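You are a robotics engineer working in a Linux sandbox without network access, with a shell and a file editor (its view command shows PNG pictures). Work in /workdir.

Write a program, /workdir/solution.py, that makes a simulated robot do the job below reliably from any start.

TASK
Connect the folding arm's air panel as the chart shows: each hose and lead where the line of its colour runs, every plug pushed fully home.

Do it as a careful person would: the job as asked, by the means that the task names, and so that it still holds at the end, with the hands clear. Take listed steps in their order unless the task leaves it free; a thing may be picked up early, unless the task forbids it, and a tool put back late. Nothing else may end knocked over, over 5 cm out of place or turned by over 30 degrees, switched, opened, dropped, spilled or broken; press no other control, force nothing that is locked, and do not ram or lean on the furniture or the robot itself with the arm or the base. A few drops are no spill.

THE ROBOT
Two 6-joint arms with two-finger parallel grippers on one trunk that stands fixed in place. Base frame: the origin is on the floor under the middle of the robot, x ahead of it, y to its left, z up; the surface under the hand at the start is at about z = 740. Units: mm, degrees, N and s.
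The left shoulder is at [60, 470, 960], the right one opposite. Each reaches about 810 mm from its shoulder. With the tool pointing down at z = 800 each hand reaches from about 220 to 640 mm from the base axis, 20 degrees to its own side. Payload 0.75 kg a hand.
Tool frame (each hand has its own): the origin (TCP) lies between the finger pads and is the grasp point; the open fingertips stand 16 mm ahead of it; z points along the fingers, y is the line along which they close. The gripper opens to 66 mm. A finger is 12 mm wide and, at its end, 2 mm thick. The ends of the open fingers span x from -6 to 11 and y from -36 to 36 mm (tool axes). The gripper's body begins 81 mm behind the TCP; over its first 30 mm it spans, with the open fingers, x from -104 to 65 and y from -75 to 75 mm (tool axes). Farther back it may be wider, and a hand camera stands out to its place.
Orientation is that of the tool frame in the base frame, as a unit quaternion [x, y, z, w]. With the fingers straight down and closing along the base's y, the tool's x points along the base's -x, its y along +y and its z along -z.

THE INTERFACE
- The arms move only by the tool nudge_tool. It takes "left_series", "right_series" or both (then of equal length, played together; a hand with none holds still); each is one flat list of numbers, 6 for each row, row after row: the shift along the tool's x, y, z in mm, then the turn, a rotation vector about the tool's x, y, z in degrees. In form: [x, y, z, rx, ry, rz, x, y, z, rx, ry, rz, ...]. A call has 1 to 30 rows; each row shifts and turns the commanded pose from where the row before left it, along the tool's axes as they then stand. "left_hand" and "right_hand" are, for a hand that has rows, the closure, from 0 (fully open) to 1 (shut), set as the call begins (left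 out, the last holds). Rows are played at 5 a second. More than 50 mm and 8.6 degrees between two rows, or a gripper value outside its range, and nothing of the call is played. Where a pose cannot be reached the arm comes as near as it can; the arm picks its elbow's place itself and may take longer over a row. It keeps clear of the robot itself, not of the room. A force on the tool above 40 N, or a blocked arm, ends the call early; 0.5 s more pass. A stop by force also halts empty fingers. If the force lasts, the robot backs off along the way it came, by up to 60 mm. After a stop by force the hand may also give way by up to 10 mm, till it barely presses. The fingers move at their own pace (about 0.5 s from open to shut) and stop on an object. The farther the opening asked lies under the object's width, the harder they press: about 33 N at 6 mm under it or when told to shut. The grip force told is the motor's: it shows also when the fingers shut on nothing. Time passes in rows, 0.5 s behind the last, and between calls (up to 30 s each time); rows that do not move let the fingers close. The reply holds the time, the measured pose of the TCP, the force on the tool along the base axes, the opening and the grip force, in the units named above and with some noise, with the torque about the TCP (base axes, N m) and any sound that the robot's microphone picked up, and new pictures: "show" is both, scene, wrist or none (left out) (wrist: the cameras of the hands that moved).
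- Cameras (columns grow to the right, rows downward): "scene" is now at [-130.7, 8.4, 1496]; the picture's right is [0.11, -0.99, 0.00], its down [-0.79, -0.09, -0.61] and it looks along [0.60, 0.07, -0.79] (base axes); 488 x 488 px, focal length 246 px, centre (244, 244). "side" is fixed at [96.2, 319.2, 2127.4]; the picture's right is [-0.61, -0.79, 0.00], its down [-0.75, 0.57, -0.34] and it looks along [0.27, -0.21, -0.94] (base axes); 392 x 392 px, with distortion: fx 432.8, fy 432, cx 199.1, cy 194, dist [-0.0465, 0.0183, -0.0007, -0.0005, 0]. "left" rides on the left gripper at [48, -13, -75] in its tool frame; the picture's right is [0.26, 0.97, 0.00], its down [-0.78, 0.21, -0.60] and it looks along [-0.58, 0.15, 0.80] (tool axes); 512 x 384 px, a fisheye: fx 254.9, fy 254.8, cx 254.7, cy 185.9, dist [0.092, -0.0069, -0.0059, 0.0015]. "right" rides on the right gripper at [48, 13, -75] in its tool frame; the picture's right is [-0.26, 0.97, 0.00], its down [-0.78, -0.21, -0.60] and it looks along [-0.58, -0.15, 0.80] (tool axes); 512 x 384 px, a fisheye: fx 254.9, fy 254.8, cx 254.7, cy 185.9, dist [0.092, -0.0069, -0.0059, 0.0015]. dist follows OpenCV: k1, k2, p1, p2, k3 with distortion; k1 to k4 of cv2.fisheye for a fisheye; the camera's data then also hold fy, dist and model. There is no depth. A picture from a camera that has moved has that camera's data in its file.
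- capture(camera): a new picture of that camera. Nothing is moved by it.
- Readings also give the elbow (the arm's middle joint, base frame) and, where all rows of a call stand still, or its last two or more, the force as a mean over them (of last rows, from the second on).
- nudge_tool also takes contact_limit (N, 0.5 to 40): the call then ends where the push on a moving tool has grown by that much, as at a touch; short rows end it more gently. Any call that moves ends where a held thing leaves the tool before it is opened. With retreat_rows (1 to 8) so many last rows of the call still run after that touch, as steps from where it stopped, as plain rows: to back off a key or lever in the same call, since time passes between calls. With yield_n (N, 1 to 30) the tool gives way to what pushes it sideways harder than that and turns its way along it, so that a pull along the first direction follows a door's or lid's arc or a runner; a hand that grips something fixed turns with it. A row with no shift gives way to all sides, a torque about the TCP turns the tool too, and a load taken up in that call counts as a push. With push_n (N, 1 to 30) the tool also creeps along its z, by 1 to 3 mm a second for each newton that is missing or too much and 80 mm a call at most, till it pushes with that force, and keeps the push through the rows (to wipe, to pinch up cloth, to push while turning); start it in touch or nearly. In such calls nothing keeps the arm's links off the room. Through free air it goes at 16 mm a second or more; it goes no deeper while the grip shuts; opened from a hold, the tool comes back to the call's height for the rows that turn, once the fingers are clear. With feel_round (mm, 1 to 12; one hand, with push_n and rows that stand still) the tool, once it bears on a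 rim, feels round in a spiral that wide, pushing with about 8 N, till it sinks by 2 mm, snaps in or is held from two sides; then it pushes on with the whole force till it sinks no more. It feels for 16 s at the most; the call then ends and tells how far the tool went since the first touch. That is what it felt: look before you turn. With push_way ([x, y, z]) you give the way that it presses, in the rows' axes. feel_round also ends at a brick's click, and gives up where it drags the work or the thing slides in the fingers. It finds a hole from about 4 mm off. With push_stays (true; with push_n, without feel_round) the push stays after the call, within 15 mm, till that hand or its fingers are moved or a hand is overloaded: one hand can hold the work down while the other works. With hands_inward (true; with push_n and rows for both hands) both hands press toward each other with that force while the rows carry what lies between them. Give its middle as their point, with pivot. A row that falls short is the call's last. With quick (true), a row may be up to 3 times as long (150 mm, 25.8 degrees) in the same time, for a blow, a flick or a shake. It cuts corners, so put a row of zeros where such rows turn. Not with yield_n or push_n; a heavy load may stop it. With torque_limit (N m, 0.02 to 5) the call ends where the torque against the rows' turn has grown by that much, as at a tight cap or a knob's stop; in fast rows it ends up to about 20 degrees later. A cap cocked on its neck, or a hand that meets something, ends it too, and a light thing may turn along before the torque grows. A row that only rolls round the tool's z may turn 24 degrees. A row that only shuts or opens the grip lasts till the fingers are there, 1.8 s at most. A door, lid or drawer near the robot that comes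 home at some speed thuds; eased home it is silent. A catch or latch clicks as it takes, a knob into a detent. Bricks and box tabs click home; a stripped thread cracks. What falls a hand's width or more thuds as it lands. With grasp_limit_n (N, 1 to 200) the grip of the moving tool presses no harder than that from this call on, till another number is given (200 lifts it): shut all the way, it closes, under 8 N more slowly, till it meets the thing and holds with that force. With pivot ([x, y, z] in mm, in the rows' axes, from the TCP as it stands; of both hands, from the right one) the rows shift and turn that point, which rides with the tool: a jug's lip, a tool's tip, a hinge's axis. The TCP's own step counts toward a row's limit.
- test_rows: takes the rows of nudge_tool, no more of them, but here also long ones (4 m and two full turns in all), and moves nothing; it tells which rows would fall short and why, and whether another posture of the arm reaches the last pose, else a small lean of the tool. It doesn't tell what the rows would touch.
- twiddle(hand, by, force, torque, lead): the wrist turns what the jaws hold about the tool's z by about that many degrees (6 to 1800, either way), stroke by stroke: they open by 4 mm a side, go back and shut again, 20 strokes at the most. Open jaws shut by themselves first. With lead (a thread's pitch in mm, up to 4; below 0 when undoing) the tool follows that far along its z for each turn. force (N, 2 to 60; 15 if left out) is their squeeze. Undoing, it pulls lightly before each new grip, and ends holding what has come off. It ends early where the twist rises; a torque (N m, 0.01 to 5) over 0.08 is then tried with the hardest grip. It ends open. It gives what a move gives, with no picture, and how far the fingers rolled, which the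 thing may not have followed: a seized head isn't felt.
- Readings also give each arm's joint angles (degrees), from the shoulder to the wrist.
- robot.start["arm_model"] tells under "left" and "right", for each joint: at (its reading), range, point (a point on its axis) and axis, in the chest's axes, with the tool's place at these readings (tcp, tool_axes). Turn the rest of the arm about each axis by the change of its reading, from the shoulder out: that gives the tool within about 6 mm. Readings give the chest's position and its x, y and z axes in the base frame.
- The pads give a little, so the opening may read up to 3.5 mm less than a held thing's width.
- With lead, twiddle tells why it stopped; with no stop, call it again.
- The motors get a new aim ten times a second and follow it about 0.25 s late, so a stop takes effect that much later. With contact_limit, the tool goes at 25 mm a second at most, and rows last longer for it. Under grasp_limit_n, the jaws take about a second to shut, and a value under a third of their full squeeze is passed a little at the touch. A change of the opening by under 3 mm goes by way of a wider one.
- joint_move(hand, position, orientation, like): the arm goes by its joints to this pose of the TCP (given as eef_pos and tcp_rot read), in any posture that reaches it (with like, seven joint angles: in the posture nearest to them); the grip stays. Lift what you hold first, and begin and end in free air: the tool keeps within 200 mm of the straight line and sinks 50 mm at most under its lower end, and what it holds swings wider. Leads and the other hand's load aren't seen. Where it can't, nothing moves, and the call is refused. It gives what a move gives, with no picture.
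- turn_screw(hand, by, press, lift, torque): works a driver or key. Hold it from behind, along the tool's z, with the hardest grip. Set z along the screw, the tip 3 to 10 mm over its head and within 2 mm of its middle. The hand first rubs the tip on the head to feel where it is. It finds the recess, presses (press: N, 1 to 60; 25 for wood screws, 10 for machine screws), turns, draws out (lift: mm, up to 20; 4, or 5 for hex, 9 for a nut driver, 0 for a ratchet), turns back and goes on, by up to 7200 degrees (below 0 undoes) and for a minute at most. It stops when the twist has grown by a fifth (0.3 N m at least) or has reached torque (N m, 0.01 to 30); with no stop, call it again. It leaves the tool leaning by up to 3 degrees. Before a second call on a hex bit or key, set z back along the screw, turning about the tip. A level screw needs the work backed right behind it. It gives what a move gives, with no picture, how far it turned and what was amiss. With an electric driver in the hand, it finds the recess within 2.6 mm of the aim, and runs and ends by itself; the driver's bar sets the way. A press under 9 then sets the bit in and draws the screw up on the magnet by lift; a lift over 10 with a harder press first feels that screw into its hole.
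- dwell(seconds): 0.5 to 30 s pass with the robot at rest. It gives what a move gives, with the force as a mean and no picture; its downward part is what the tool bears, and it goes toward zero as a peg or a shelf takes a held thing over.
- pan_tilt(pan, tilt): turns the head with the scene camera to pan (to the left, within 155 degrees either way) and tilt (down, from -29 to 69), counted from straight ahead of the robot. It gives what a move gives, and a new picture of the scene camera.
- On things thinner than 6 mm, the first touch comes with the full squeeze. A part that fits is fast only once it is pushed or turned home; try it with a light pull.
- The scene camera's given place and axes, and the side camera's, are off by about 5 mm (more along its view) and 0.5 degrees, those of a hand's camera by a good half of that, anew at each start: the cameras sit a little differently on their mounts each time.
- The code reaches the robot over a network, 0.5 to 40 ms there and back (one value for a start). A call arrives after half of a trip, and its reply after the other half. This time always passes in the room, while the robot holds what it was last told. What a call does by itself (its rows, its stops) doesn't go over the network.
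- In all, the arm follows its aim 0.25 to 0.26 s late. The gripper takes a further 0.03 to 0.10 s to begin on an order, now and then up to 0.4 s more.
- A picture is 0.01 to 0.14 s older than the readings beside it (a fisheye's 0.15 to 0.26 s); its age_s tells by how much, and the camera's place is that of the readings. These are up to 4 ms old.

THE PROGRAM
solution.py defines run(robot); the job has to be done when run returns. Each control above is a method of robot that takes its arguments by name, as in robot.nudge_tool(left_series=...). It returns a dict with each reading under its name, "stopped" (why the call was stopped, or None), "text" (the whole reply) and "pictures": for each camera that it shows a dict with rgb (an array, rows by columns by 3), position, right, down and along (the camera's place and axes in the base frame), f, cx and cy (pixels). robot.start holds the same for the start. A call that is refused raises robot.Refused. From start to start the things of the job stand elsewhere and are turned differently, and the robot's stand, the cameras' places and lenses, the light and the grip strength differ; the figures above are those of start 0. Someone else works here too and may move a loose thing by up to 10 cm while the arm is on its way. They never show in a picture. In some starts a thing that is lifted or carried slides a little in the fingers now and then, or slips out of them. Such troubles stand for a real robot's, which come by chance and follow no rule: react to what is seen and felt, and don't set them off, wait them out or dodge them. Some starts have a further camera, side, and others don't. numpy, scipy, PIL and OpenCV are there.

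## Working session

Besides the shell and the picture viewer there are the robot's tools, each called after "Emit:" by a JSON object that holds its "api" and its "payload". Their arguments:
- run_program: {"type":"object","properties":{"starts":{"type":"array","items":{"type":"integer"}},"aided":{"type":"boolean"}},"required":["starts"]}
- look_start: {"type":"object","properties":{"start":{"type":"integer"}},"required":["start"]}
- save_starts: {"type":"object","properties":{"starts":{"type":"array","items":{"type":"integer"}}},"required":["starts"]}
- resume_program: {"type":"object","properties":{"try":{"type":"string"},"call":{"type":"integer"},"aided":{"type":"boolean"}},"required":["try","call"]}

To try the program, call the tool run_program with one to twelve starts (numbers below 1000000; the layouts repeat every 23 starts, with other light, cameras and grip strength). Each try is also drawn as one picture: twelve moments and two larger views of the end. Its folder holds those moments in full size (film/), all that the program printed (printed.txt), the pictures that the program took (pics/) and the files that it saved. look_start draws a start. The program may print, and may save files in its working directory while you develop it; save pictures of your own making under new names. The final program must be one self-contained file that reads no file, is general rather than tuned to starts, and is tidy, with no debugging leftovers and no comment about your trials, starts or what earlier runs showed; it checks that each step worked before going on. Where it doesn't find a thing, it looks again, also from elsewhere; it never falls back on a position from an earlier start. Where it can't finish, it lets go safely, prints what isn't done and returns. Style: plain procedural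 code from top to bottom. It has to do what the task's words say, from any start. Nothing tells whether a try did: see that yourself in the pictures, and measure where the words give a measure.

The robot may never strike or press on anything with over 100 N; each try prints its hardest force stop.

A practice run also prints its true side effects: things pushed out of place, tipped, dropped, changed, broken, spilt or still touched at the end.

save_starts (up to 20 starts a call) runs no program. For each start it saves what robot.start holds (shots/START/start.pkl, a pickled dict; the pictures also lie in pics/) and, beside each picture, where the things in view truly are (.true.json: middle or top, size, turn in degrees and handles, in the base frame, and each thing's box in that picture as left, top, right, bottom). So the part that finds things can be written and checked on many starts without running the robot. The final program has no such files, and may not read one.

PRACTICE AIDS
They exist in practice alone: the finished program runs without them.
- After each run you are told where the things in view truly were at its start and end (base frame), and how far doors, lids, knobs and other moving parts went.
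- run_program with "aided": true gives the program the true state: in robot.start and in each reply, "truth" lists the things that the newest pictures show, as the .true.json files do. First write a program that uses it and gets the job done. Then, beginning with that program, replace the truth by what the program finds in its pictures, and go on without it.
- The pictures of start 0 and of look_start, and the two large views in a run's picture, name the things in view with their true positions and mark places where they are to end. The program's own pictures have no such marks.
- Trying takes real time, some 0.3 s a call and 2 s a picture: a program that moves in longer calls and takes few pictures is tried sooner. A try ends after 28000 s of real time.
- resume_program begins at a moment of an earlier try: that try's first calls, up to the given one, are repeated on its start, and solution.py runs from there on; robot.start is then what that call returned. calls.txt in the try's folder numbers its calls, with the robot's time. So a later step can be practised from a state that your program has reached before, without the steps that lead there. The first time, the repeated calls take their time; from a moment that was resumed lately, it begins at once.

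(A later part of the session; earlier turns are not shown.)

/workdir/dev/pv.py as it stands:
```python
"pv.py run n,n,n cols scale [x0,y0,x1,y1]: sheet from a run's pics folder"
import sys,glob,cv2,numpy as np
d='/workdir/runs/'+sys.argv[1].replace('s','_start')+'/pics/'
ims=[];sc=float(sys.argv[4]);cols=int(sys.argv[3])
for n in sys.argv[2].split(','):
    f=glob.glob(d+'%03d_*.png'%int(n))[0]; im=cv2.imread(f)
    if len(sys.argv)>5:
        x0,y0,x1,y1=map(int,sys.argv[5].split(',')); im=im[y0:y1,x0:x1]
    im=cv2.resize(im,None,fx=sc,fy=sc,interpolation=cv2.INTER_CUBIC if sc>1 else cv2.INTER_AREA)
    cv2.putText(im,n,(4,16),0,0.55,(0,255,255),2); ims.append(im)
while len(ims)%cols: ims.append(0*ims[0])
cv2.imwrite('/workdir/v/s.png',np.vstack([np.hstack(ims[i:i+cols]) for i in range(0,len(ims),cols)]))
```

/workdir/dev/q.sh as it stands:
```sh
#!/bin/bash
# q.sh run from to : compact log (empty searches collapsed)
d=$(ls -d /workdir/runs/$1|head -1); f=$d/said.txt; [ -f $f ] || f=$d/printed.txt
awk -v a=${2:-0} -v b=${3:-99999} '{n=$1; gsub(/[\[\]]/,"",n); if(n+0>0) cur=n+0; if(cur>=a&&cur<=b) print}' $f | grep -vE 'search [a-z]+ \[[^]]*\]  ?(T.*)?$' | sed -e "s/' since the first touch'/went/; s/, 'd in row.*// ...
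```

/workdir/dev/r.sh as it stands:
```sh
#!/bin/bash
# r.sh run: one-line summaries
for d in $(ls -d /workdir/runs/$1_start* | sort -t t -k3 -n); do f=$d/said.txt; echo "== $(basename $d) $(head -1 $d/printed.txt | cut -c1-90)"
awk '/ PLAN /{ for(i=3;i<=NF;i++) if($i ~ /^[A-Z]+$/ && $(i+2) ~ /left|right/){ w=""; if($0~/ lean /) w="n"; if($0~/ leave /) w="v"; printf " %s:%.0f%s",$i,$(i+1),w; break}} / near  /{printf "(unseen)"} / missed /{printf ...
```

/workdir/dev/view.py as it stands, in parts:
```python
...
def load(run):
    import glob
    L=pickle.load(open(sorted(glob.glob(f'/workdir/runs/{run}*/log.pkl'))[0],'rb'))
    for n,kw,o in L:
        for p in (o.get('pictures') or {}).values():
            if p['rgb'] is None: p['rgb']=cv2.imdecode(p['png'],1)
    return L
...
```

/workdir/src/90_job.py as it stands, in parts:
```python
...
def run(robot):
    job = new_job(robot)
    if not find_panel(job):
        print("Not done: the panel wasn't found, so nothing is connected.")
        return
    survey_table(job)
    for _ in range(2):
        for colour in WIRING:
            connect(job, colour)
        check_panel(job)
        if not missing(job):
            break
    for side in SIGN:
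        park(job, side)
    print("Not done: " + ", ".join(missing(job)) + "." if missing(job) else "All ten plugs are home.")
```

View /workdir/v/s.png

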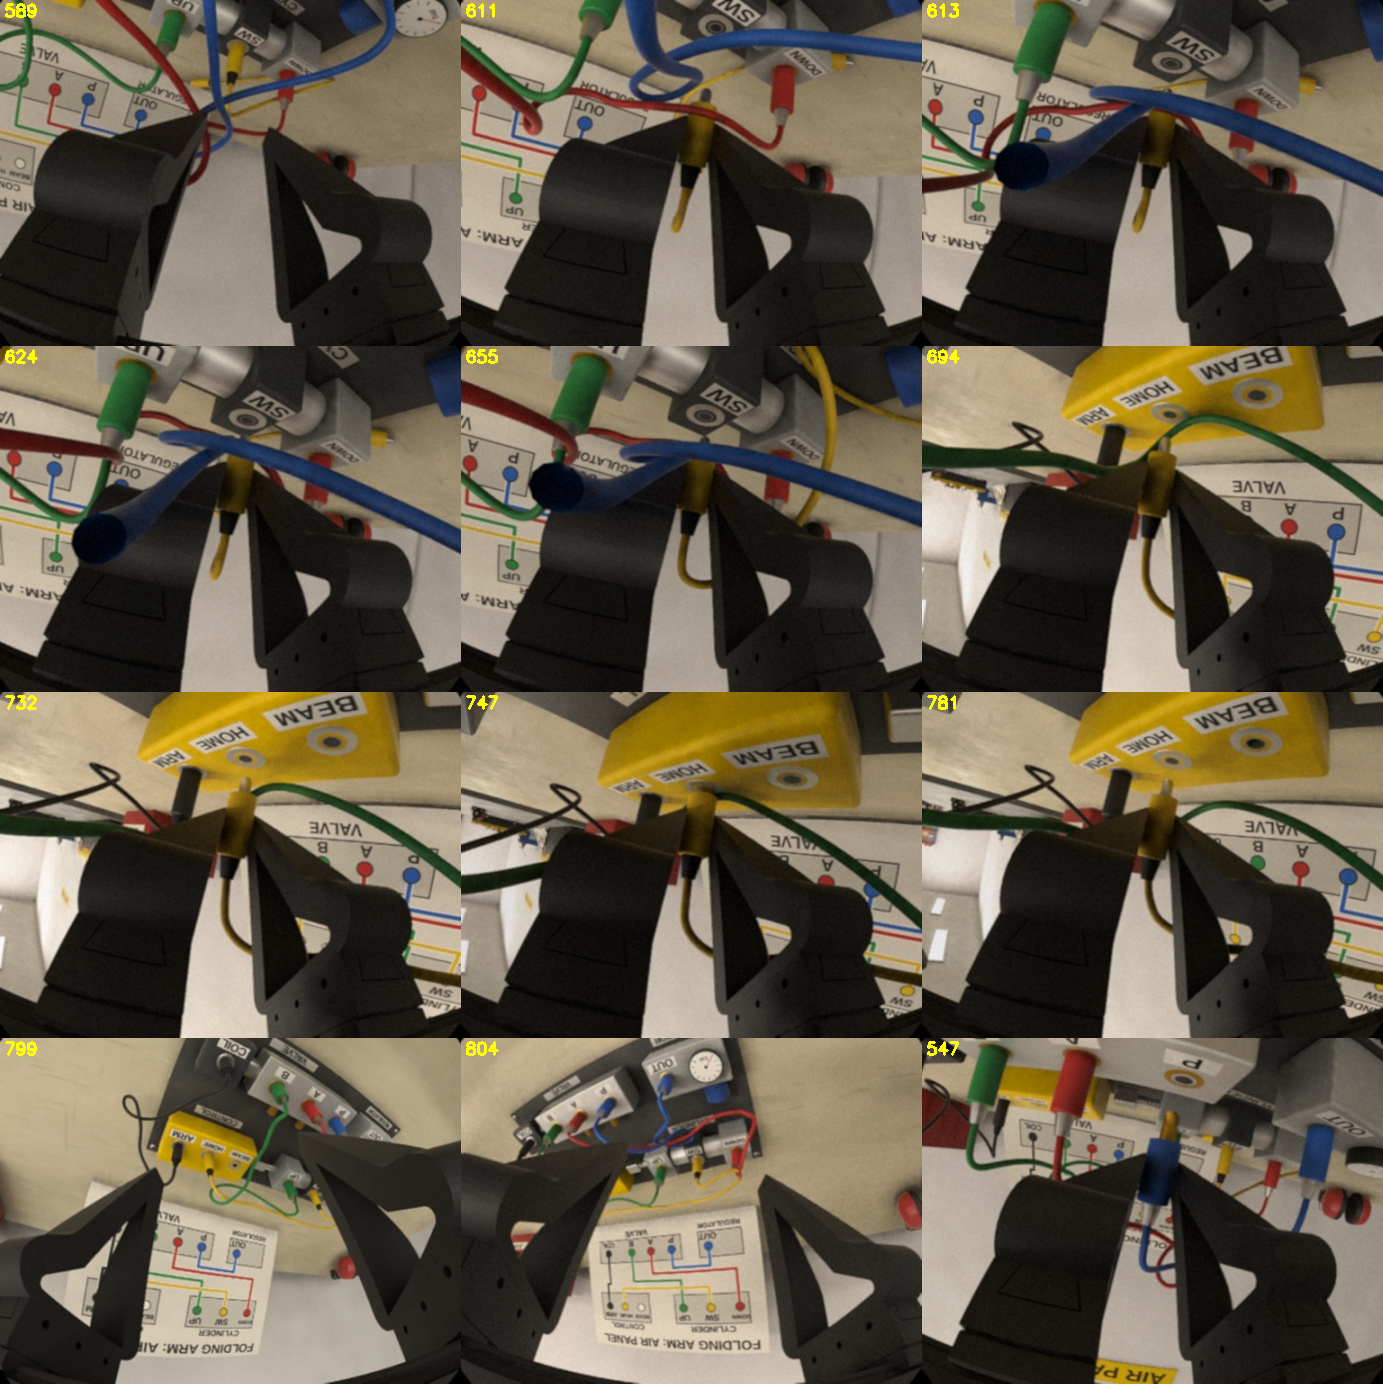

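```bash
cd /workdir/dev; sed -n 1,40p view.py; cat > z1.py <<'EOF'
import pickle,glob,sys,collections,numpy as np
for d in sorted(glob.glob('/workdir/runs/02[1346]_start*')):
    try: L=pickle.load(open(d+'/log.pkl','rb'))
    except Exception as e: print(d,e); continue
    H=collections.defaultdict(list)
    for i,(n,kw,o) in enumerate(L):
        for t in o.get('truth') or []:
            if 'plug' in t['name'] and t.get('tilt',99)<6 and 794<t['centre'][2]<803:
                key=(t['name'][:3],int(round(t['centre'][0]/60)),int(round(t['centre'][1]/12)))
                H[key].append((i,t['centre'][2]))
    out=[]
    for k,v in H.items():
        zs=[z for i,z in v]; hose=k[0] in('red','gre','blu')
        if max(zs)>(797.4 if hose else 799.4):
            seq=[v[0]]+[b for a,b in zip(v,v[1:]) if a[1]!=b[1]]
            out.append('%s %s'%(k,' '.join('%d:%g'%s for s in seq)))
    print(d.split('/')[-1],'; '.join(out))
print(t)
EOF
python3 z1.py
```

```text
import sys,pickle,cv2,numpy as np
def load(run):
    import glob
    L=pickle.load(open(sorted(glob.glob(f'/workdir/runs/{run}*/log.pkl'))[0],'rb'))
    for n,kw,o in L:
        for p in (o.get('pictures') or {}).values():
            if p['rgb'] is None: p['rgb']=cv2.imdecode(p['png'],1)
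    return L
def pics(L):
    return [(i,c,p) for i,(n,kw,o) in enumerate(L) for c,p in o.get('pictures',{}).items()]
def sheet(ims,out,cols=3):
    h=max(i.shape[0] for i in ims); w=max(i.shape[1] for i in ims)
    rows=(len(ims)+cols-1)//cols; S=np.zeros((rows*h,cols*w,3),np.uint8)
    for k,im in enumerate(ims): S[k//cols*h:k//cols*h+im.shape[0],k%cols*w:k%cols*w+im.shape[1]]=im
    cv2.imwrite(out,S[:,:,::-1])
def tag(im,t):
    im=np.ascontiguousarray(im).copy(); cv2.putText(im,str(t),(4,16),0,0.55,(255,0,255),2); return im
if __name__=='__main__':
    L=load(sys.argv[1]); P=pics(L)
    sel=[int(a) for a in sys.argv[2].split(',')] if ',' in sys.argv[2] else range(*[int(a) for a in sys.argv[2].split(':')])
    sc=float(sys.argv[4]) if len(sys.argv)>4 else 1
    sheet([tag(cv2.resize(p['rgb'],None,fx=sc,fy=sc,interpolation=cv2.INTER_CUBIC if sc>1 else cv2.INTER_AREA),f'{i}{c[0]}') for i,c,p in P if i in sel],'/workdir/v/s.png',int(sys.argv[3]) if len(sys.argv)>3 else 3)
021_start10 ('gre', 8, -2) 134:801 135:797; ('red', 10, 17) 244:802 245:801 246:800 247:797; ('red', 8, 2) 306:801 308:800 309:796; ('bla', 8, -7) 341:800; ('blu', 8, 12) 403:801 404:797; ('blu', 8, 6) 432:802 433:800 434:797
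021_start15 ('yel', 10, 4) 73:798 76:799 125:801 126:802 144:798; ('gre', 8, -10) 250:801 251:800 252:796; ('gre', 10, -1) 284:801 285:796; ('red', 10, 8) 316:801 317:800 318:798 319:796 345:797 346:798 347:799 352:801 354:800 355:796 420:798 440:801 441:796 611:797 613:798 614:799 615:802 620:801 621:800 622:796 653:797 655:798 656:799 659:798 660:797 661:796; ('bla', 8, -16) 487:802 488:799; ('bla', 10, -16) 515:802 516:798; ('blu', 8, 4) 548:801 549:796; ('blu', 8, -2) 575:801 576:800 577:796
021_start17 ('gre', 8, -2) 163:801 164:796; ('gre', 10, 7) 193:802 194:801 195:799 196:797; ('red', 10, 17) 225:801 226:800 227:797; ('red', 8, 2) 254:801 255:800 256:796; ('bla', 8, -7) 290:802 291:799; ('bla', 10, -8) 318:800 319:799; ('blu', 8, 12) 400:801 401:798 402:796; ('blu', 8, 6) 430:801 431:797
021_start2 ('gre', 8, -2) 130:801 131:796; ('gre', 10, 7) 161:800 162:796; ('red', 10, 17) 192:802 193:800 194:796; ('red', 8, 2) 220:802 221:800 222:796; ('bla', 8, -7) 254:802 255:798; ('blu', 8, 12) 320:802 321:800 322:796; ('blu', 8, 6) 348:801 349:796
021_start20 ('gre', 8, 2) 133:801 134:796; ('gre', 10, 11) 164:800 167:799 168:797; ('red', 10, 21) 197:802 198:800 199:798 200:796 202:797; ('red', 8, 6) 228:802 229:800 230:796; ('bla', 8, -3) 263:802 264:798; ('bla', 10, -4) 312:801 313:799; ('blu', 8, 17) 344:802 345:800 346:798 347:797; ('blu', 8, 10) 379:802 380:800 381:798 382:797
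021_start22 ('gre', 8, -10) 169:801 170:797 171:796; ('gre', 10, -1) 317:801 319:797; ('red', 10, 8) 350:801 351:796; ('red', 8, -6) 377:802 378:800 379:796; ('bla', 8, -16) 410:802 411:799; ('bla', 10, -16) 451:802 452:798; ('blu', 8, 4) 483:801 484:797; ('blu', 8, -2) 522:802 523:800 524:796
021_start5 ('gre', 8, -2) 153:801 154:800 155:796; ('gre', 10, 7) 185:801 186:796; ('red', 10, 17) 215:802 216:800 217:796; ('red', 8, 2) 243:802 244:800 245:796; ('bla', 8, -7) 279:802 280:798; ('bla', 10, -8) 328:802 329:798; ('blu', 8, 12) 361:801 362:797; ('blu', 8, 6) 388:801 389:800 390:797
021_start6 ('yel', 10, 12) 71:800 72:798; ('gre', 8, -2) 131:800 132:796; ('gre', 10, 7) 161:801 162:800 163:796; ('red', 10, 17) 193:802 194:800 195:797 196:796 411:800 412:797; ('red', 8, 2) 242:802 243:800 244:796; ('blu', 8, 12) 346:802 347:800 348:796; ('blu', 8, 6) 375:800 376:796
021_start7 ('gre', 8, -2) 133:801 134:796; ('gre', 10, 7) 162:801 164:798 165:796; ('red', 10, 17) 196:802 197:796; ('red', 8, 2) 225:801 226:796; ('bla', 10, -8) 284:802 291:801 292:802 314:799; ('blu', 8, 12) 347:802 348:800 349:796; ('blu', 8, 6) 375:802 376:801 377:796
021_start8 ('gre', 8, -2) 143:800 144:797 145:796; ('gre', 10, 7) 173:802 174:801 175:800 176:797; ('red', 10, 17) 205:802 206:797; ('red', 8, 2) 232:801 233:796; ('bla', 10, -8) 294:802 295:798; ('blu', 8, 12) 329:801 330:797; ('blu', 8, 6) 359:801 360:796
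023_start7 ('bla', 10, -8) 0:802 2:801 3:802 4:801 5:802 6:801 7:802 8:801 9:802
024_start46 ('yel', 10, 16) 72:802 73:798; ('yel', 10, 0) 127:802 128:798; ('gre', 8, 2) 161:801 162:796; ('gre', 10, 11) 191:802 192:801 193:800 195:799 196:796; ('red', 10, 21) 227:802 228:801 229:800 230:797 278:800 279:796; ('red', 8, 6) 312:801 313:800 314:798 315:796; ('blu', 8, 17) 415:800 416:796; ('blu', 8, 10) 443:801 444:798 445:796
024_start47 ('gre', 8, -2) 266:801 267:796; ('gre', 10, 7) 296:801 297:800 298:799 300:798 304:800 323:802 324:801 326:800 327:799 363:798 365:799 387:800; ('red', 10, 17) 466:802 492:796; ('red', 8, 2) 519:801 520:796; ('bla', 8, -7) 552:801 553:799; ('bla', 10, -8) 579:802 580:798; ('blu', 8, 12) 612:801 613:798 614:797; ('blu', 8, 6) 639:802 640:796
024_start49 ('yel', 10, 12) 72:802 76:799; ('gre', 8, -2) 133:801 134:800 135:796; ('gre', 10, 7) 164:802 165:800 166:798 167:796; ('red', 10, 17) 197:801 198:796; ('red', 8, 2) 224:801 225:797; ('bla', 10, -8) 306:802 309:799; ('blu', 8, 12) 340:801 341:800 342:796; ('blu', 8, 6) 368:801 369:800 370:796
024_start50 ('yel', 10, 12) 71:802 72:798; ('gre', 8, -2) 130:802 131:797; ('gre', 10, 7) 167:801 168:796; ('red', 10, 17) 200:802 201:796; ('red', 8, 2) 227:801 228:800 229:796; ('bla', 10, -8) 290:802 318:798; ('blu', 8, 12) 365:801 366:800 367:796; ('blu', 8, 6) 395:802 396:800 398:796
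024_start55 ('gre', 8, -2) 132:800 133:796; ('gre', 10, 7) 161:801 162:800 163:798 164:797; ('red', 10, 17) 194:801 195:800 196:796; ('red', 8, 2) 222:801 223:800 224:796; ('blu', 8, 12) 315:802 316:798 317:796; ('blu', 8, 6) 345:802 346:800 347:797 348:796
024_start57 ('gre', 8, -2) 134:801 135:797 136:796; ('gre', 10, 7) 166:801 167:798 168:797; ('red', 10, 17) 196:801 197:800 198:796; ('red', 8, 2) 233:801 234:796; ('blu', 8, 12) 328:802 329:800 330:796; ('blu', 8, 6) 360:800 361:796
024_start58 ('gre', 8, -2) 161:801 162:796; ('gre', 10, 7) 195:802 196:801 197:799 198:796; ('red', 10, 17) 260:802 261:801 262:797; ('red', 8, 2) 288:801 289:796; ('blu', 8, 12) 402:802 403:800 404:796; ('blu', 8, 6) 431:802 432:800 433:797
024_start59 ('gre', 8, -2) 132:800 133:796; ('gre', 10, 7) 162:802 163:801 164:798 165:797; ('red', 10, 17) 195:802 196:796; ('red', 8, 2) 222:802 223:800 224:796; ('bla', 10, -8) 297:802 298:798; ('blu', 8, 12) 329:801 330:796; ('blu', 8, 6) 358:802 359:800 360:796
024_start60 ('yel', 10, -4) 100:802 101:798; ('gre', 8, -2) 133:801 134:800 135:796; ('gre', 10, 7) 163:801 164:800 166:797; ('red', 10, 17) 195:801 196:797; ('red', 8, 2) 222:802 223:801 224:796; ('blu', 8, 12) 316:801 317:800 318:796; ('blu', 8, 6) 346:800 347:796
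024_start62 ('gre', 8, -2) 133:801 134:796; ('gre', 10, 7) 170:801 171:800 172:796; ('red', 10, 17) 201:801 203:800 204:797; ('red', 8, 2) 230:802 231:796; ('blu', 8, 12) 324:800 325:796; ('blu', 8, 6) 351:801 352:797
024_start64 ('yel', 10, 12) 74:802 77:799; ('gre', 8, -2) 135:801 136:797; ('gre', 10, 7) 173:801 174:800 175:798 176:796; ('red', 10, 17) 207:800 208:797; ('red', 8, 2) 257:802 258:800 259:796; ('bla', 10, -8) 321:802 322:798; ('blu', 8, 12) 354:801 355:796; ('blu', 8, 6) 381:802 382:801 383:796
024_start65 ('yel', 10, -5) 99:802; ('gre', 8, -2) 132:801 133:796; ('gre', 10, 7) 180:801 181:796; ('red', 10, 17) 210:801 212:798 213:796; ('red', 8, 2) 241:802 242:800 243:796; ('blu', 8, 12) 336:802 337:800 338:796; ('blu', 8, 6) 366:802 367:800 368:796
026_start70 ('gre', 8, -2) 160:802 161:800 162:796; ('gre', 10, 7) 224:801 225:796; ('red', 10, 17) 255:802 256:797; ('red', 8, 2) 283:802 284:801 285:796; ('bla', 10, -8) 345:802 346:798; ('blu', 8, 12) 482:801 483:800 484:796; ('blu', 8, 6) 510:802 511:801 512:799 513:796
026_start71 ('gre', 8, -2) 132:801 133:800 134:796; ('gre', 10, 7) 165:802 166:801 167:800 168:798 169:797 170:796 171:797; ('red', 10, 17) 199:801 200:800 201:796; ('red', 8, 2) 231:802 232:800 233:797 234:796; ('bla', 8, -7) 265:800 266:798; ('blu', 8, 12) 331:802 332:800 333:796; ('blu', 8, 6) 359:802 360:800 361:796
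026_start74 ('yel', 10, 12) 71:802 75:799; ('gre', 8, -2) 163:801 164:800 165:797; ('gre', 10, 7) 218:801 219:800 220:797; ('red', 10, 17) 249:802 250:800 251:797 252:796; ('red', 8, 2) 295:802 296:801 297:800 299:797; ('bla', 10, -8) 366:802 367:798; ('blu', 8, 6) 429:801 431:800 432:796
026_start75 ('gre', 8, -2) 130:800 131:798 132:797; ('gre', 10, 7) 161:801 162:796; ('red', 10, 17) 191:801 192:798 193:796 224:797 240:801 241:798 242:796; ('red', 8, 2) 268:802 269:800 270:796; ('bla', 10, -8) 366:802 367:798; ('blu', 8, 12) 411:801 412:797 413:796; ('blu', 8, 6) 438:802 439:800 440:796
026_start76 ('gre', 8, -2) 148:801 149:797; ('gre', 10, 7) 186:801 187:800 189:797; ('red', 10, 17) 219:801 220:800 221:797 222:796; ('red', 8, 2) 247:802 248:801 249:796; ('bla', 10, -8) 330:800 331:799; ('blu', 8, 12) 363:802 364:798 365:796; ('blu', 8, 6) 391:802 392:800 393:796
026_start77 ('yel', 10, -4) 98:802 99:799; ('gre', 8, -2) 131:801 132:800 133:796; ('gre', 10, 7) 182:802 197:799 401:798 402:797; ('red', 10, 17) 228:801 229:800 230:796; ('red', 8, 2) 256:802 257:800 258:796; ('bla', 10, -8) 320:802; ('blu', 8, 12) 354:802 355:800 356:796; ('blu', 8, 6) 383:801 384:796
026_start79 ('gre', 8, -2) 134:801 135:797; ('gre', 10, 7) 275:802 276:801 278:800 279:796; ('red', 10, 17) 308:802 309:797; ('red', 8, 2) 336:801 337:800 338:796; ('bla', 8, -7) 370:801 371:798; ('blu', 8, 12) 482:802 483:800 484:796; ('blu', 8, 6) 512:801 514:800 515:796
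026_start84 ('yel', 10, -13) 126:802 127:798; ('gre', 8, -10) 157:802 158:800 159:796; ('gre', 10, -1) 191:802 192:801 193:800 194:797 195:796; ('red', 10, 8) 271:802 281:800 282:799 283:796 308:797 309:798 346:802 347:796 372:797 373:798 388:801 389:800 390:796 578:797 579:799 616:798 617:796; ('blu', 8, 4) 513:802 514:800 515:796; ('blu', 8, -2) 542:801 543:800 544:796; ('red', 8, -6) 681:801 682:797
026_start86 ('yel', 10, -4) 102:802 103:799; ('gre', 8, -2) 135:801 136:796; ('gre', 10, 7) 195:801 196:800 197:798 198:796; ('red', 10, 17) 227:802 228:798 229:796; ('red', 8, 2) 255:802 256:801 257:798 258:796; ('blu', 8, 12) 352:802 353:800 354:796; ('blu', 8, 6) 382:800 383:796
026_start89 ('yel', 10, 0) 101:802 102:799; ('gre', 8, 2) 135:801 136:799 139:798 142:799 166:800 167:799 169:798 180:801 181:800 182:799 183:798 231:802 232:801 233:800 234:796; ('gre', 10, 11) 262:801 263:800 264:799 265:797; ('red', 10, 21) 294:802 295:800 296:798 297:796; ('red', 8, 6) 345:801 346:800 347:796; ('bla', 8, -3) 379:802 380:798; ('blu', 8, 17) 442:801 443:796; ('blu', 8, 10) 501:800 502:797 503:796
026_start90 ('gre', 8, -10) 156:802 157:797 158:796; ('gre', 10, -1) 185:802 186:800 187:798 188:796; ('red', 10, 8) 219:800 220:796 249:797 251:798 288:801 289:800 290:796; ('red', 8, -6) 316:802 317:801 318:796; ('bla', 8, -16) 350:801 351:798; ('bla', 10, -16) 379:802 381:798; ('blu', 8, 4) 413:802 414:800 415:796; ('blu', 8, -2) 442:801 443:800 444:796
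026_start91 ('yel', 10, -13) 121:802 122:799; ('gre', 8, -10) 153:801 154:796; ('gre', 10, -1) 189:801 190:800 191:796; ('red', 10, 8) 224:800 225:796 252:798 268:801 269:800 270:796; ('red', 8, -6) 296:802 297:800 298:799 299:796; ('blu', 8, 4) 404:801 405:796; ('blu', 8, -2) 480:801 481:796
{'name': 'yellow lead plug', 'centre': [580.0, 43.0, 798.0], 'size': [13.0, 13.0, 48.0], 'yaw': -179.0, 'tilt': 1, 'foot_top_z': [774.0, 822.0]}
```

```bash
cd /workdir/dev; cat > z2.py <<'EOF'
import pickle,glob,sys,collections,numpy as np
C=collections.Counter(); odd=[]
def zs(o): return {(t['name'][:3],round(t['centre'][0]/60),round(t['centre'][1]/12)):t['centre'][2] for t in o.get('truth') or [] if 'plug' in t['name'] and t.get('tilt',99)<12 and 794<t['centre'][2]<815}
for d in sorted(glob.glob('/workdir/runs/02[146]_start*')):
    L=pickle.load(open(d+'/log.pkl','rb'))
    for i,(n,kw,o) in enumerate(L):
        h=str(o.get('heard',''))
        if 'snap' in h or 'pop' in h:
            a,b,c=zs(L[i-1][2]),zs(o),zs(L[min(i+1,len(L)-1)][2])
            ch={k:(a.get(k),b.get(k),c.get(k)) for k in set(a)|set(b) if a.get(k)!=b.get(k)}
            if 'snap' in h and len(ch)==1:
                k,v=list(ch.items())[0]; C['hose' if k[0] in('red','gre','blu') else 'lead',v[1],v[2]]+=1
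                if (v[1] or 0)>(797 if k[0] in('red','gre','blu') else 799): odd.append((d[-11:],i,h,ch))
            elif 'pop' in h: odd.append((d[-11:],i,h,ch))
print(sorted(C.items(),key=str))
for o in odd: print(o)
EOF
python3 z2.py; ./q.sh 026_start77 175 202; ./q.sh 026_start77 392 406
```

```text
[(('hose', 796.0, 796.0), 152), (('hose', 797.0, 796.0), 13), (('hose', 797.0, 797.0), 41), (('hose', 798.0, 797.0), 5), (('lead', 798.0, 798.0), 78), (('lead', 799.0, 798.0), 3), (('lead', 799.0, 799.0), 53), (('lead', 800.0, 799.0), 1), (('lead', 800.0, 800.0), 1)]
('021_start10', 341, 'snap', {('bla', 8, -7): (803.0, 800.0, 800.0)})
('021_start15', 128, 'pop', {('yel', 10, 4): (803.0, None, None)})
('021_start15', 424, 'pop', {('red', 10, 8): (805.0, None, None)})
('021_start17', 318, 'snap', {('bla', 10, -8): (803.0, 800.0, 799.0)})
('021_start20', 346, 'snap', {('blu', 8, 17): (800.0, 798.0, 797.0)})
('021_start20', 381, 'snap', {('blu', 8, 10): (800.0, 798.0, 797.0)})
('/021_start6', 217, 'pop', {})
('024_start46', 263, 'pop', {('red', 10, 21): (797.0, None, None)})
('024_start47', 165, 'pop', {('yel', 10, 12): (799.0, None, None)})
('024_start47', 613, 'snap', {('blu', 8, 12): (801.0, 798.0, 797.0)})
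('024_start57', 167, 'snap', {('gre', 10, 7): (801.0, 798.0, 797.0)})
('026_start75', 131, 'snap', {('gre', 8, -2): (800.0, 798.0, 797.0)})
('026_start75', 226, 'pop', {('red', 10, 17): (797.0, None, None)})
('026_start84', 310, 'pop', {('red', 10, 8): (798.0, None, None)})
('026_start84', 374, 'pop', {('red', 10, 8): (798.0, None, None)})
('026_start84', 580, 'pop', {('red', 10, 8): (799.0, None, None)})
('026_start90', 252, 'pop', {('red', 10, 8): (798.0, None, None)})
('026_start91', 254, 'pop', {('red', 10, 8): (798.0, None, None)})
175 push 9 15.0 [-1.6, -1.1, 5.4] 
176 push 13 13.1 [1.2, -1.3, 12.1] 
177 push 16 12.9 [1.3, -2.5, 15.6] 
178 push 19 12.3 [2.6, -0.1, 17.2] 
179 push 22 12.0 [3.7, -3.0, 20.0] 
180 push 25 10.9 [4.5, -3.7, 22.5] 
181 push 28 3.3 [5.3, -2.2, 22.8] 
 [183] the held thing left the tool; the commanded pose is now the measured {'d in row 3 (left hand)': 'the held thing left the tool; the commanded po
185 STANDING green UP left -4.0 1.9 T458,-24,796/0 T582,86,804/6
188 ring UP 0.54
192 gripped 13.5 F[-5. 6. 4.]
193 push 9 8.8 [-5.5, 3.8, 9.8] 
194 push 13 8.4 [-4.2, 2.6, 15.2] 
195 push 16 7.8 [0.0, -0.4, 14.6] 
196 push 19 7.3 [5.1, -5.1, 16.8] 
197 push 22 3.4 [1.1, -1.2, 22.8] 
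198 push 25 3.4 [2.0, 0.4, 24.8] 
199 push 28 3.3 [-2.5, 1.0, 26.0] 
396 ring ARM 0.51
396 CHECK set() False ['UP']
396 STANDING green UP left -16.0 6.0 T458,-24,796/0 T581,86,799/1
401 gripped 14.0 F[-9. 8. 5.]
 [402] None {'heard': 'snap'}
402 push 9 9.7 [1.5, -3.2, 10.9] snap
```

```bash
cd /workdir; python3 dev/pv.py 027s123 337,343,346,348,362,366,413,431,435 3 0.9; sed -n '318,345p' runs/027_start123/calls.txt | tr '\n' ';'
```

```text
318 458.6 s nudge_tool;319 461.5 s nudge_tool;320 462.8 s nudge_tool;321 466.8 s nudge_tool;322 467.5 s joint_move;323 469.9 s nudge_tool;324 469.9 s capture;325 477.2 s nudge_tool;326 477.9 s nudge_tool;327 477.9 s capture;328 479.8 s nudge_tool;329 479.8 s capture;330 480.9 s nudge_tool;331 482.3 s nudge_tool;332 483.2 s nudge_tool;333 484.5 s nudge_tool;334 486.0 s nudge_tool;335 486.1 s capture;336 492.4 s nudge_tool;337 494.4 s dwell;338 496.4 s nudge_tool;339 498.9 s nudge_tool;340 499.0 s capture;341 500.4 s nudge_tool;342 500.4 s capture;343 501.7 s nudge_tool;344 502.6 s nudge_tool;345 503.5 s nudge_tool;
```

View /workdir/v/s.png

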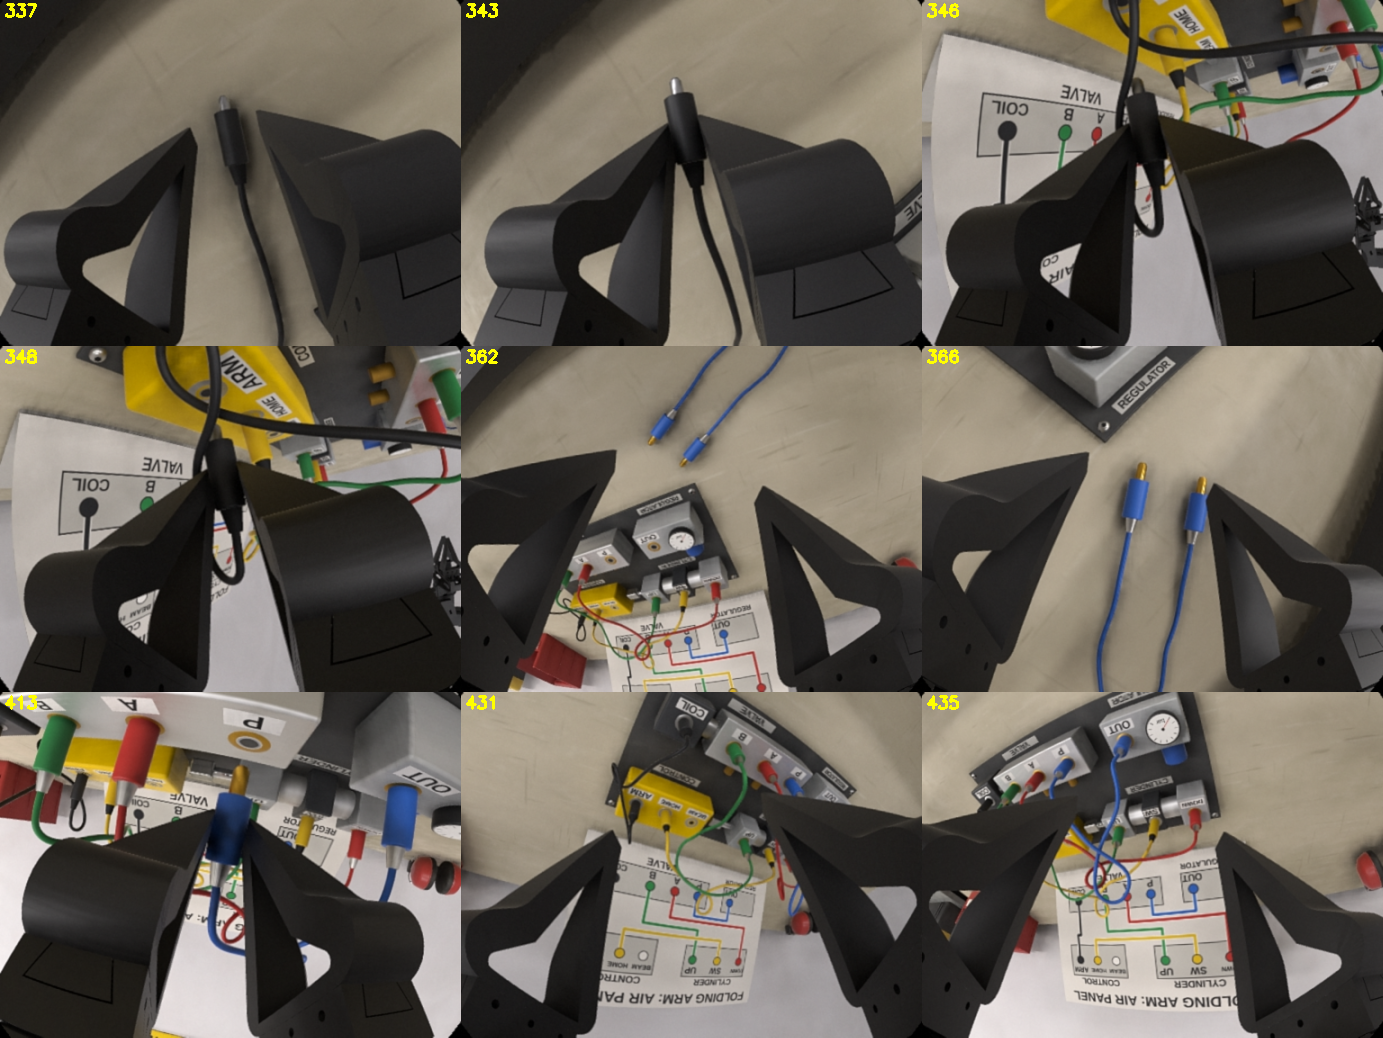

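```bash
cd /workdir; python3 dev/pv.py 027s118 059,067,074,081,098,102,106,108,125,142,144,158,161,206,220,236 4 0.68
```

```text
(no output)
```

View /workdir/v/s.png

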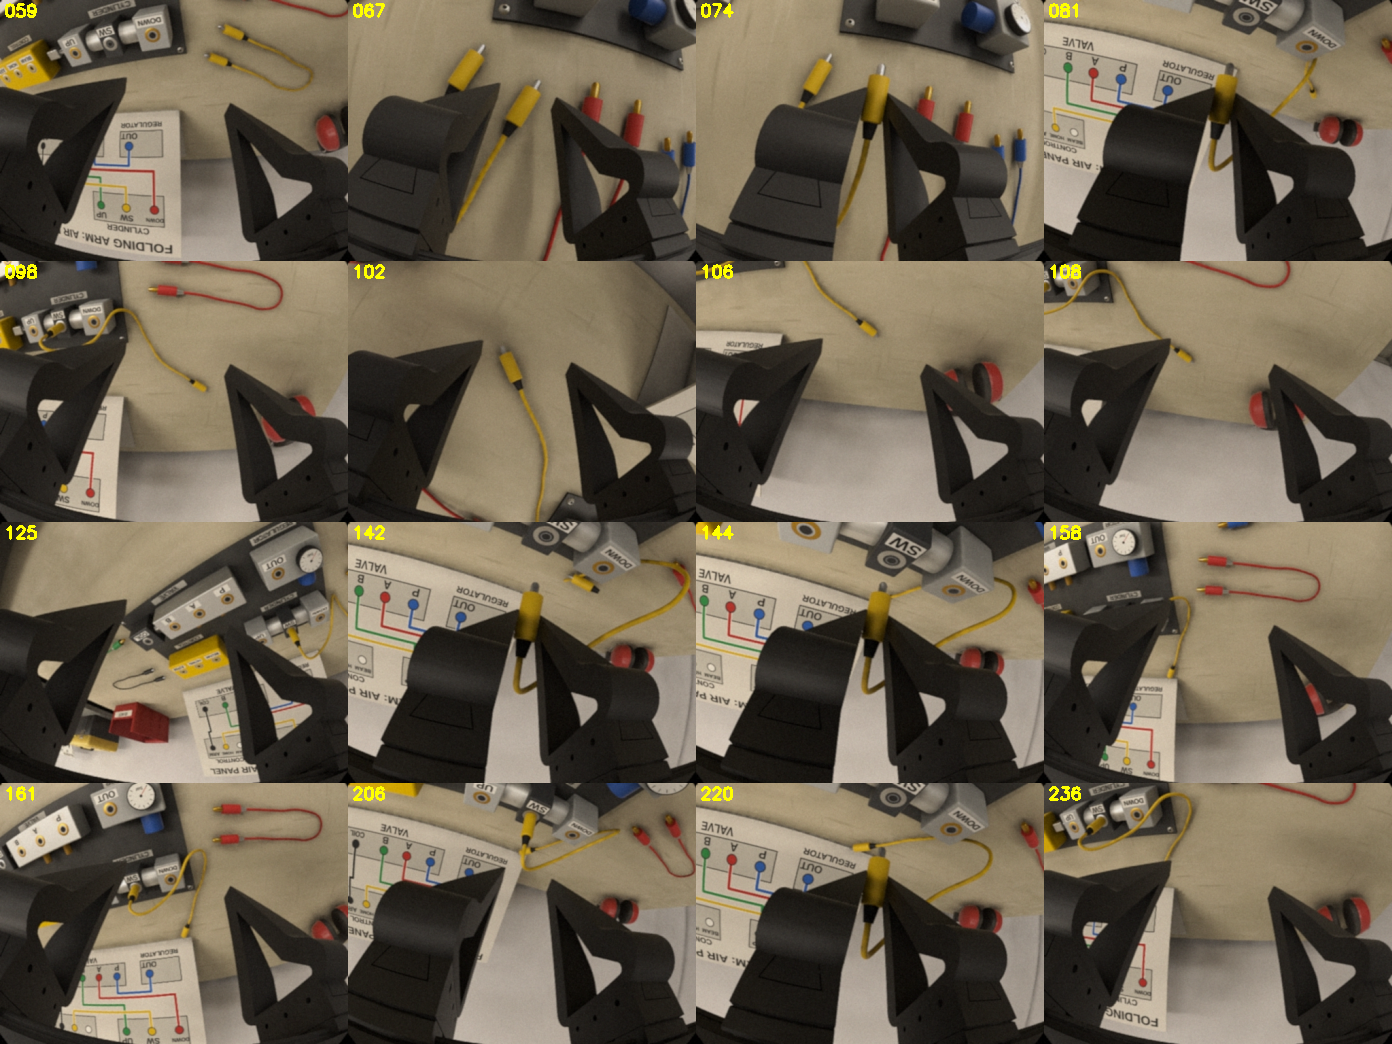

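```bash
cd /workdir/dev; for r in 021 024 026; do ./r.sh $r | paste - - | sed 's/All ten plugs are home.//; s/== //' | cut -c1-230; done; for d in ../runs/027_start*; do echo -n "$(basename $d | cut -c10-):$(grep -c dwell $d/calls.txt) "; done
```

```text
021_start2 	 SW:4. HOME:16. B:2. UP:25. DOWN:3. A:5. COIL:2. ARM:2 ARM:11 ARM:3. OUT:1. P:3. CHECK
021_start5 	 SW:14 SW:21. HOME:36v HOME:10. B:2. UP:5. DOWN:3. A:10. COIL:3. ARM:4... OUT:1. P:4. CHECK
021_start6 	 SW:4. HOME:27. B:2. UP:10. DOWN:3. A:12!(pop). COIL:3 COIL:2. ARM:2 ARM:9 ARM:2 ARM:8. OUT:2. P:3. CHECK{'DOWN'} DOWN:11. CHECK
021_start7 	 SW:4. HOME:16. B:2. UP:17. DOWN:3. A:3. COIL:2. ARM:2... OUT:1. P:3. CHECK
021_start8 	 SW:3. HOME:14 HOME:17. B:2.. UP:12 UP:3. DOWN:3. A:4. COIL:4. ARM:3. OUT:2. P:3. CHECK
021_start10 	 SW:7. HOME:16. B:3. UP:17n UP:22n UP:17n UP:21n UP:17n UP:5. DOWN:3. A:3... COIL:2. ARM:4. OUT:1!. P:12. CHECK
021_start15 Not done: the red plug in A.	 SW:5. HOME:38v HOME:26n HOME:9 HOME:10 HOME:3 HOME:15 HOME:3 stand(pop) REDO. HOME:38v HOME:28n HOME:3 HOME:17 HOME:2 HOME:13 HOME:3 HOME:21n. B:2. UP:6. DOWN:13. stand! A:20n(unseen) A:19
021_start17 	 SW:8. HOME:30n HOME:7. B:2. UP:25. DOWN:3. A:9. COIL:2. ARM:2. OUT:2 OUT:1(slip) stand OUT:1. P:2. CHECK
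021_start20 	 SW:4. HOME:10. B:4. UP:18. DOWN:3. A:4. COIL:6. ARM:4... OUT:2. P:10 P:11. CHECK
021_start22 	 SW:8. HOME:34v HOME:20n. B:2. UP:18 UP:19n....... UP:5. DOWN:4. A:10. COIL:13. ARM:2. OUT:2. P:22n(unseen) P:10. CHECK
024_start46 	 SW:2. HOME:10(miss) HOME:13(miss) HOME:12. B:4. UP:17 UP:24. DOWN:11. stand(pop) REDO. A:17n A:10. COIL:6. ARM:3. OUT:1. P:6. CHECK
024_start47 	 SW:5. HOME:35v HOME:35v HOME:17 HOME:35v HOME:18 HOME:35v stand(pop) REDO. HOME:18 HOME:12. B:2. UP:7....! stand DOWN:16. DOWN:3(miss) DOWN:6... A:2. COIL:2. ARM:4. OUT:2. P:4. CHECK
024_start49 	 SW:6. HOME:14. B:2. UP:15. DOWN:3. A:4. COIL:4. ARM:2... OUT:1. P:4. CHECK
024_start50 	 SW:5. HOME:16. B:2. UP:4. DOWN:3. A:4. COIL:2. ARM:2... OUT:3(miss) OUT:3. P:3. CHECK
024_start55 	 SW:2. HOME:13. B:2. UP:24. DOWN:6. A:5. COIL:2. ARM:5. OUT:2. P:3. CHECK
024_start57 	 SW:7. HOME:17. B:2. UP:24. DOWN:4. A:20n. COIL:2. ARM:2. OUT:2. P:4. CHECK
024_start58 	 SW:7. HOME:20 HOME:22n HOME:17. B:2. UP:13 UP:17. DOWN:2.... A:3. COIL:2. ARM:2... OUT:1. P:2. CHECK
024_start59 	 SW:3. HOME:17. B:5. UP:24. DOWN:2. A:3. COIL:2.. ARM:2. OUT:3. P:2. CHECK
024_start60 	 SW:4. HOME:16. B:3. UP:14. DOWN:3. A:4. COIL:4. ARM:2. OUT:2. P:4. CHECK
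024_start62 	 SW:5. HOME:15. B:2. UP:3. DOWN:2. A:3. COIL:4. ARM:5. OUT:1. P:3. CHECK
024_start64 	 SW:7 SW:11. HOME:15. B:2. UP:23n. DOWN:3. A:4... COIL:4. ARM:3. OUT:1. P:5. CHECK
024_start65 	 SW:6. HOME:14. B:2. UP:18(slip)(miss) UP:18. DOWN:3. A:5. COIL:5 COIL:6. ARM:2. OUT:2. P:3. CHECK
026_start70 	 SW:5. HOME:41v HOME:33n. B:2. UP:5(miss) UP:4(miss) UP:6. DOWN:3. A:4. COIL:1. ARM:2. OUT:2....... OUT:1. P:2. CHECK
026_start71 	 SW:4. HOME:14. B:2. UP:8. DOWN:3. A:2. COIL:2. ARM:2. OUT:1. P:2. CHECK
026_start74 	 SW:12. HOME:21n HOME:20. B:2. UP:15 UP:23(miss) UP:21. DOWN:3. A:4(unseen) A:9.. COIL:3. ARM:21n(unseen) ARM:3(unseen) ARM:3. OUT:1. P:11. CHECK
026_start75 	 SW:3. HOME:18. B:2. UP:7. DOWN:3. stand(pop) REDO. A:7. COIL:3(miss) COIL:2(miss) COIL:2. ARM:12. OUT:2.. P:3. CHECK
026_start76 	 SW:4. HOME:14 HOME:14(miss) HOME:14 HOME:16. B:2. UP:23n. DOWN:3. A:3. COIL:2... ARM:4. OUT:1. P:3. CHECK
026_start77 	 SW:3. HOME:16. B:2. UP:8(miss) UP:6.(slip) stand DOWN:2. A:3. COIL:4. ARM:3. OUT:2. P:2. CHECK stand
026_start79 	 SW:7. HOME:16. B:3. UP:21 UP:24....... UP:5. DOWN:3. A:3. COIL:2. ARM:2... OUT:1... P:2. CHECK
026_start84 	 SW:4. HOME:41v HOME:31n HOME:2. B:2. UP:5. DOWN:22n(miss) DOWN:20n(miss) DOWN:21n.(slip) stand stand(pop) REDO... stand(pop) REDO. A:13 A:14(unseen) COIL:3. ARM:2. OUT:2. P:4. CHECK stand(pop) REDO... A:8. A:5. CHECK
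026_start86 	 SW:8. HOME:15 HOME:17. B:2. UP:24 UP:6 UP:3. DOWN:3. A:6. COIL:2. ARM:4. OUT:2. P:2. CHECK
026_start89 	 SW:4. HOME:12. B:3..... B:2. UP:12. DOWN:3. A:3... COIL:6. ARM:3. OUT:1. P:2 P:2. CHECK
026_start90 	 SW:5. HOME:47v HOME:9. B:2. UP:18. DOWN:4. A:10 A:12 A:15 A:10 stand(pop) REDO... A:6. COIL:3. ARM:2. OUT:2. P:4. CHECK
026_start91 	 SW:7. HOME:36v HOME:20n HOME:4. B:2. UP:16. DOWN:6. stand(pop) REDO. A:6. COIL:11. ARM:2. OUT:2. P:4 P:5... CHECK
115:10 116:5 117:5 118:9 119:6 120:5 121:5 122:5 123:5 124:5 125:5 126:5 
```

```bash
cd /workdir; grep -n "say" src/80_handle.py src/9*.py | cut -c1-190; ls src
```

```text
src/80_handle.py:31:    say("  held", inhand(best), "s%.2f" % best["share"], "o%.1f" % opening(job, side), talpha(job, side, colour))
src/80_handle.py:53:    say("  missed", opening(job, side), tplugs(job["robot"], colour))
src/80_handle.py:69:    say(" near", shown([plug] * bool(near or merit(view, plug) > 1)), tplugs(job["robot"], plug["colour"]))
src/80_handle.py:81:    say(" over", shown([plug]))
src/80_handle.py:89:    say(" down", (tool(job, side)[0] - place) @ own_axes(plug["axis"]), force(job, side))
src/80_handle.py:101:    say(" set down", tool(job, side)[0] - place, force(job, side), tplugs(job["robot"], held["colour"]))
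src/80_handle.py:125:        say(" caged", force(job, side))
src/80_handle.py:136:    say("  socket", place - socket_place(job["panel"], socket), len(rings), socket in rings)
src/80_handle.py:144:        say("   push", force, "%.1f" % (tool(job, side)[0][2] - min(rim, 800)), job["reading"][side + "_contact_force"], job["heard"][-12:])
src/80_handle.py:163:    say("   pulled", "%.1f" % (tool(job, side)[0][2] - low), job["reading"][side + "_contact_force"], job["heard"][-12:])
src/80_handle.py:177:    say("  dab", (tool(job, side)[0] - place) @ turn("z", heading))
src/80_handle.py:197:    say(" trail", place, headings[best], strain(high[best]), strain(low[best]))
src/80_handle.py:208:    say(" plug in", socket, side, "cost %.1f" % cost, heading)
src/80_handle.py:236:    say(" STANDING", colour, socket, side, heading, "%.1f" % cost, tplugs(job["robot"], colour))
src/80_handle.py:246:        say("  gripped", opening(job, side), force(job, side))
src/90_job.py:20:    say("cal", job["panel"], *[job[side][k] for side in SIGN for k in ("offset", "mount")])
src/90_job.py:26:        say("table", shown(plugs))
src/90_job.py:53:        say("PLAN", shown([plan["plug"]]), plan["socket"], "%.1f" % plan["cost"], plan["side"], plan["style"], plan["way"], plan["via"] and shown([plan["via"]]), "t", job["r
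src/90_job.py:113:        say("REDO", colour, socket, job["heard"][-20:], opening(job, side))
src/90_job.py:140:    say("CHECK", set(bare), job["popped"], [name for name in job["plugged"] if not job["plugged"][name]])
10_motion.py
20_camera.py
30_plugs.py
40_panel.py
50_room.py
60_survey.py
70_plan.py
80_handle.py
90_job.py
```

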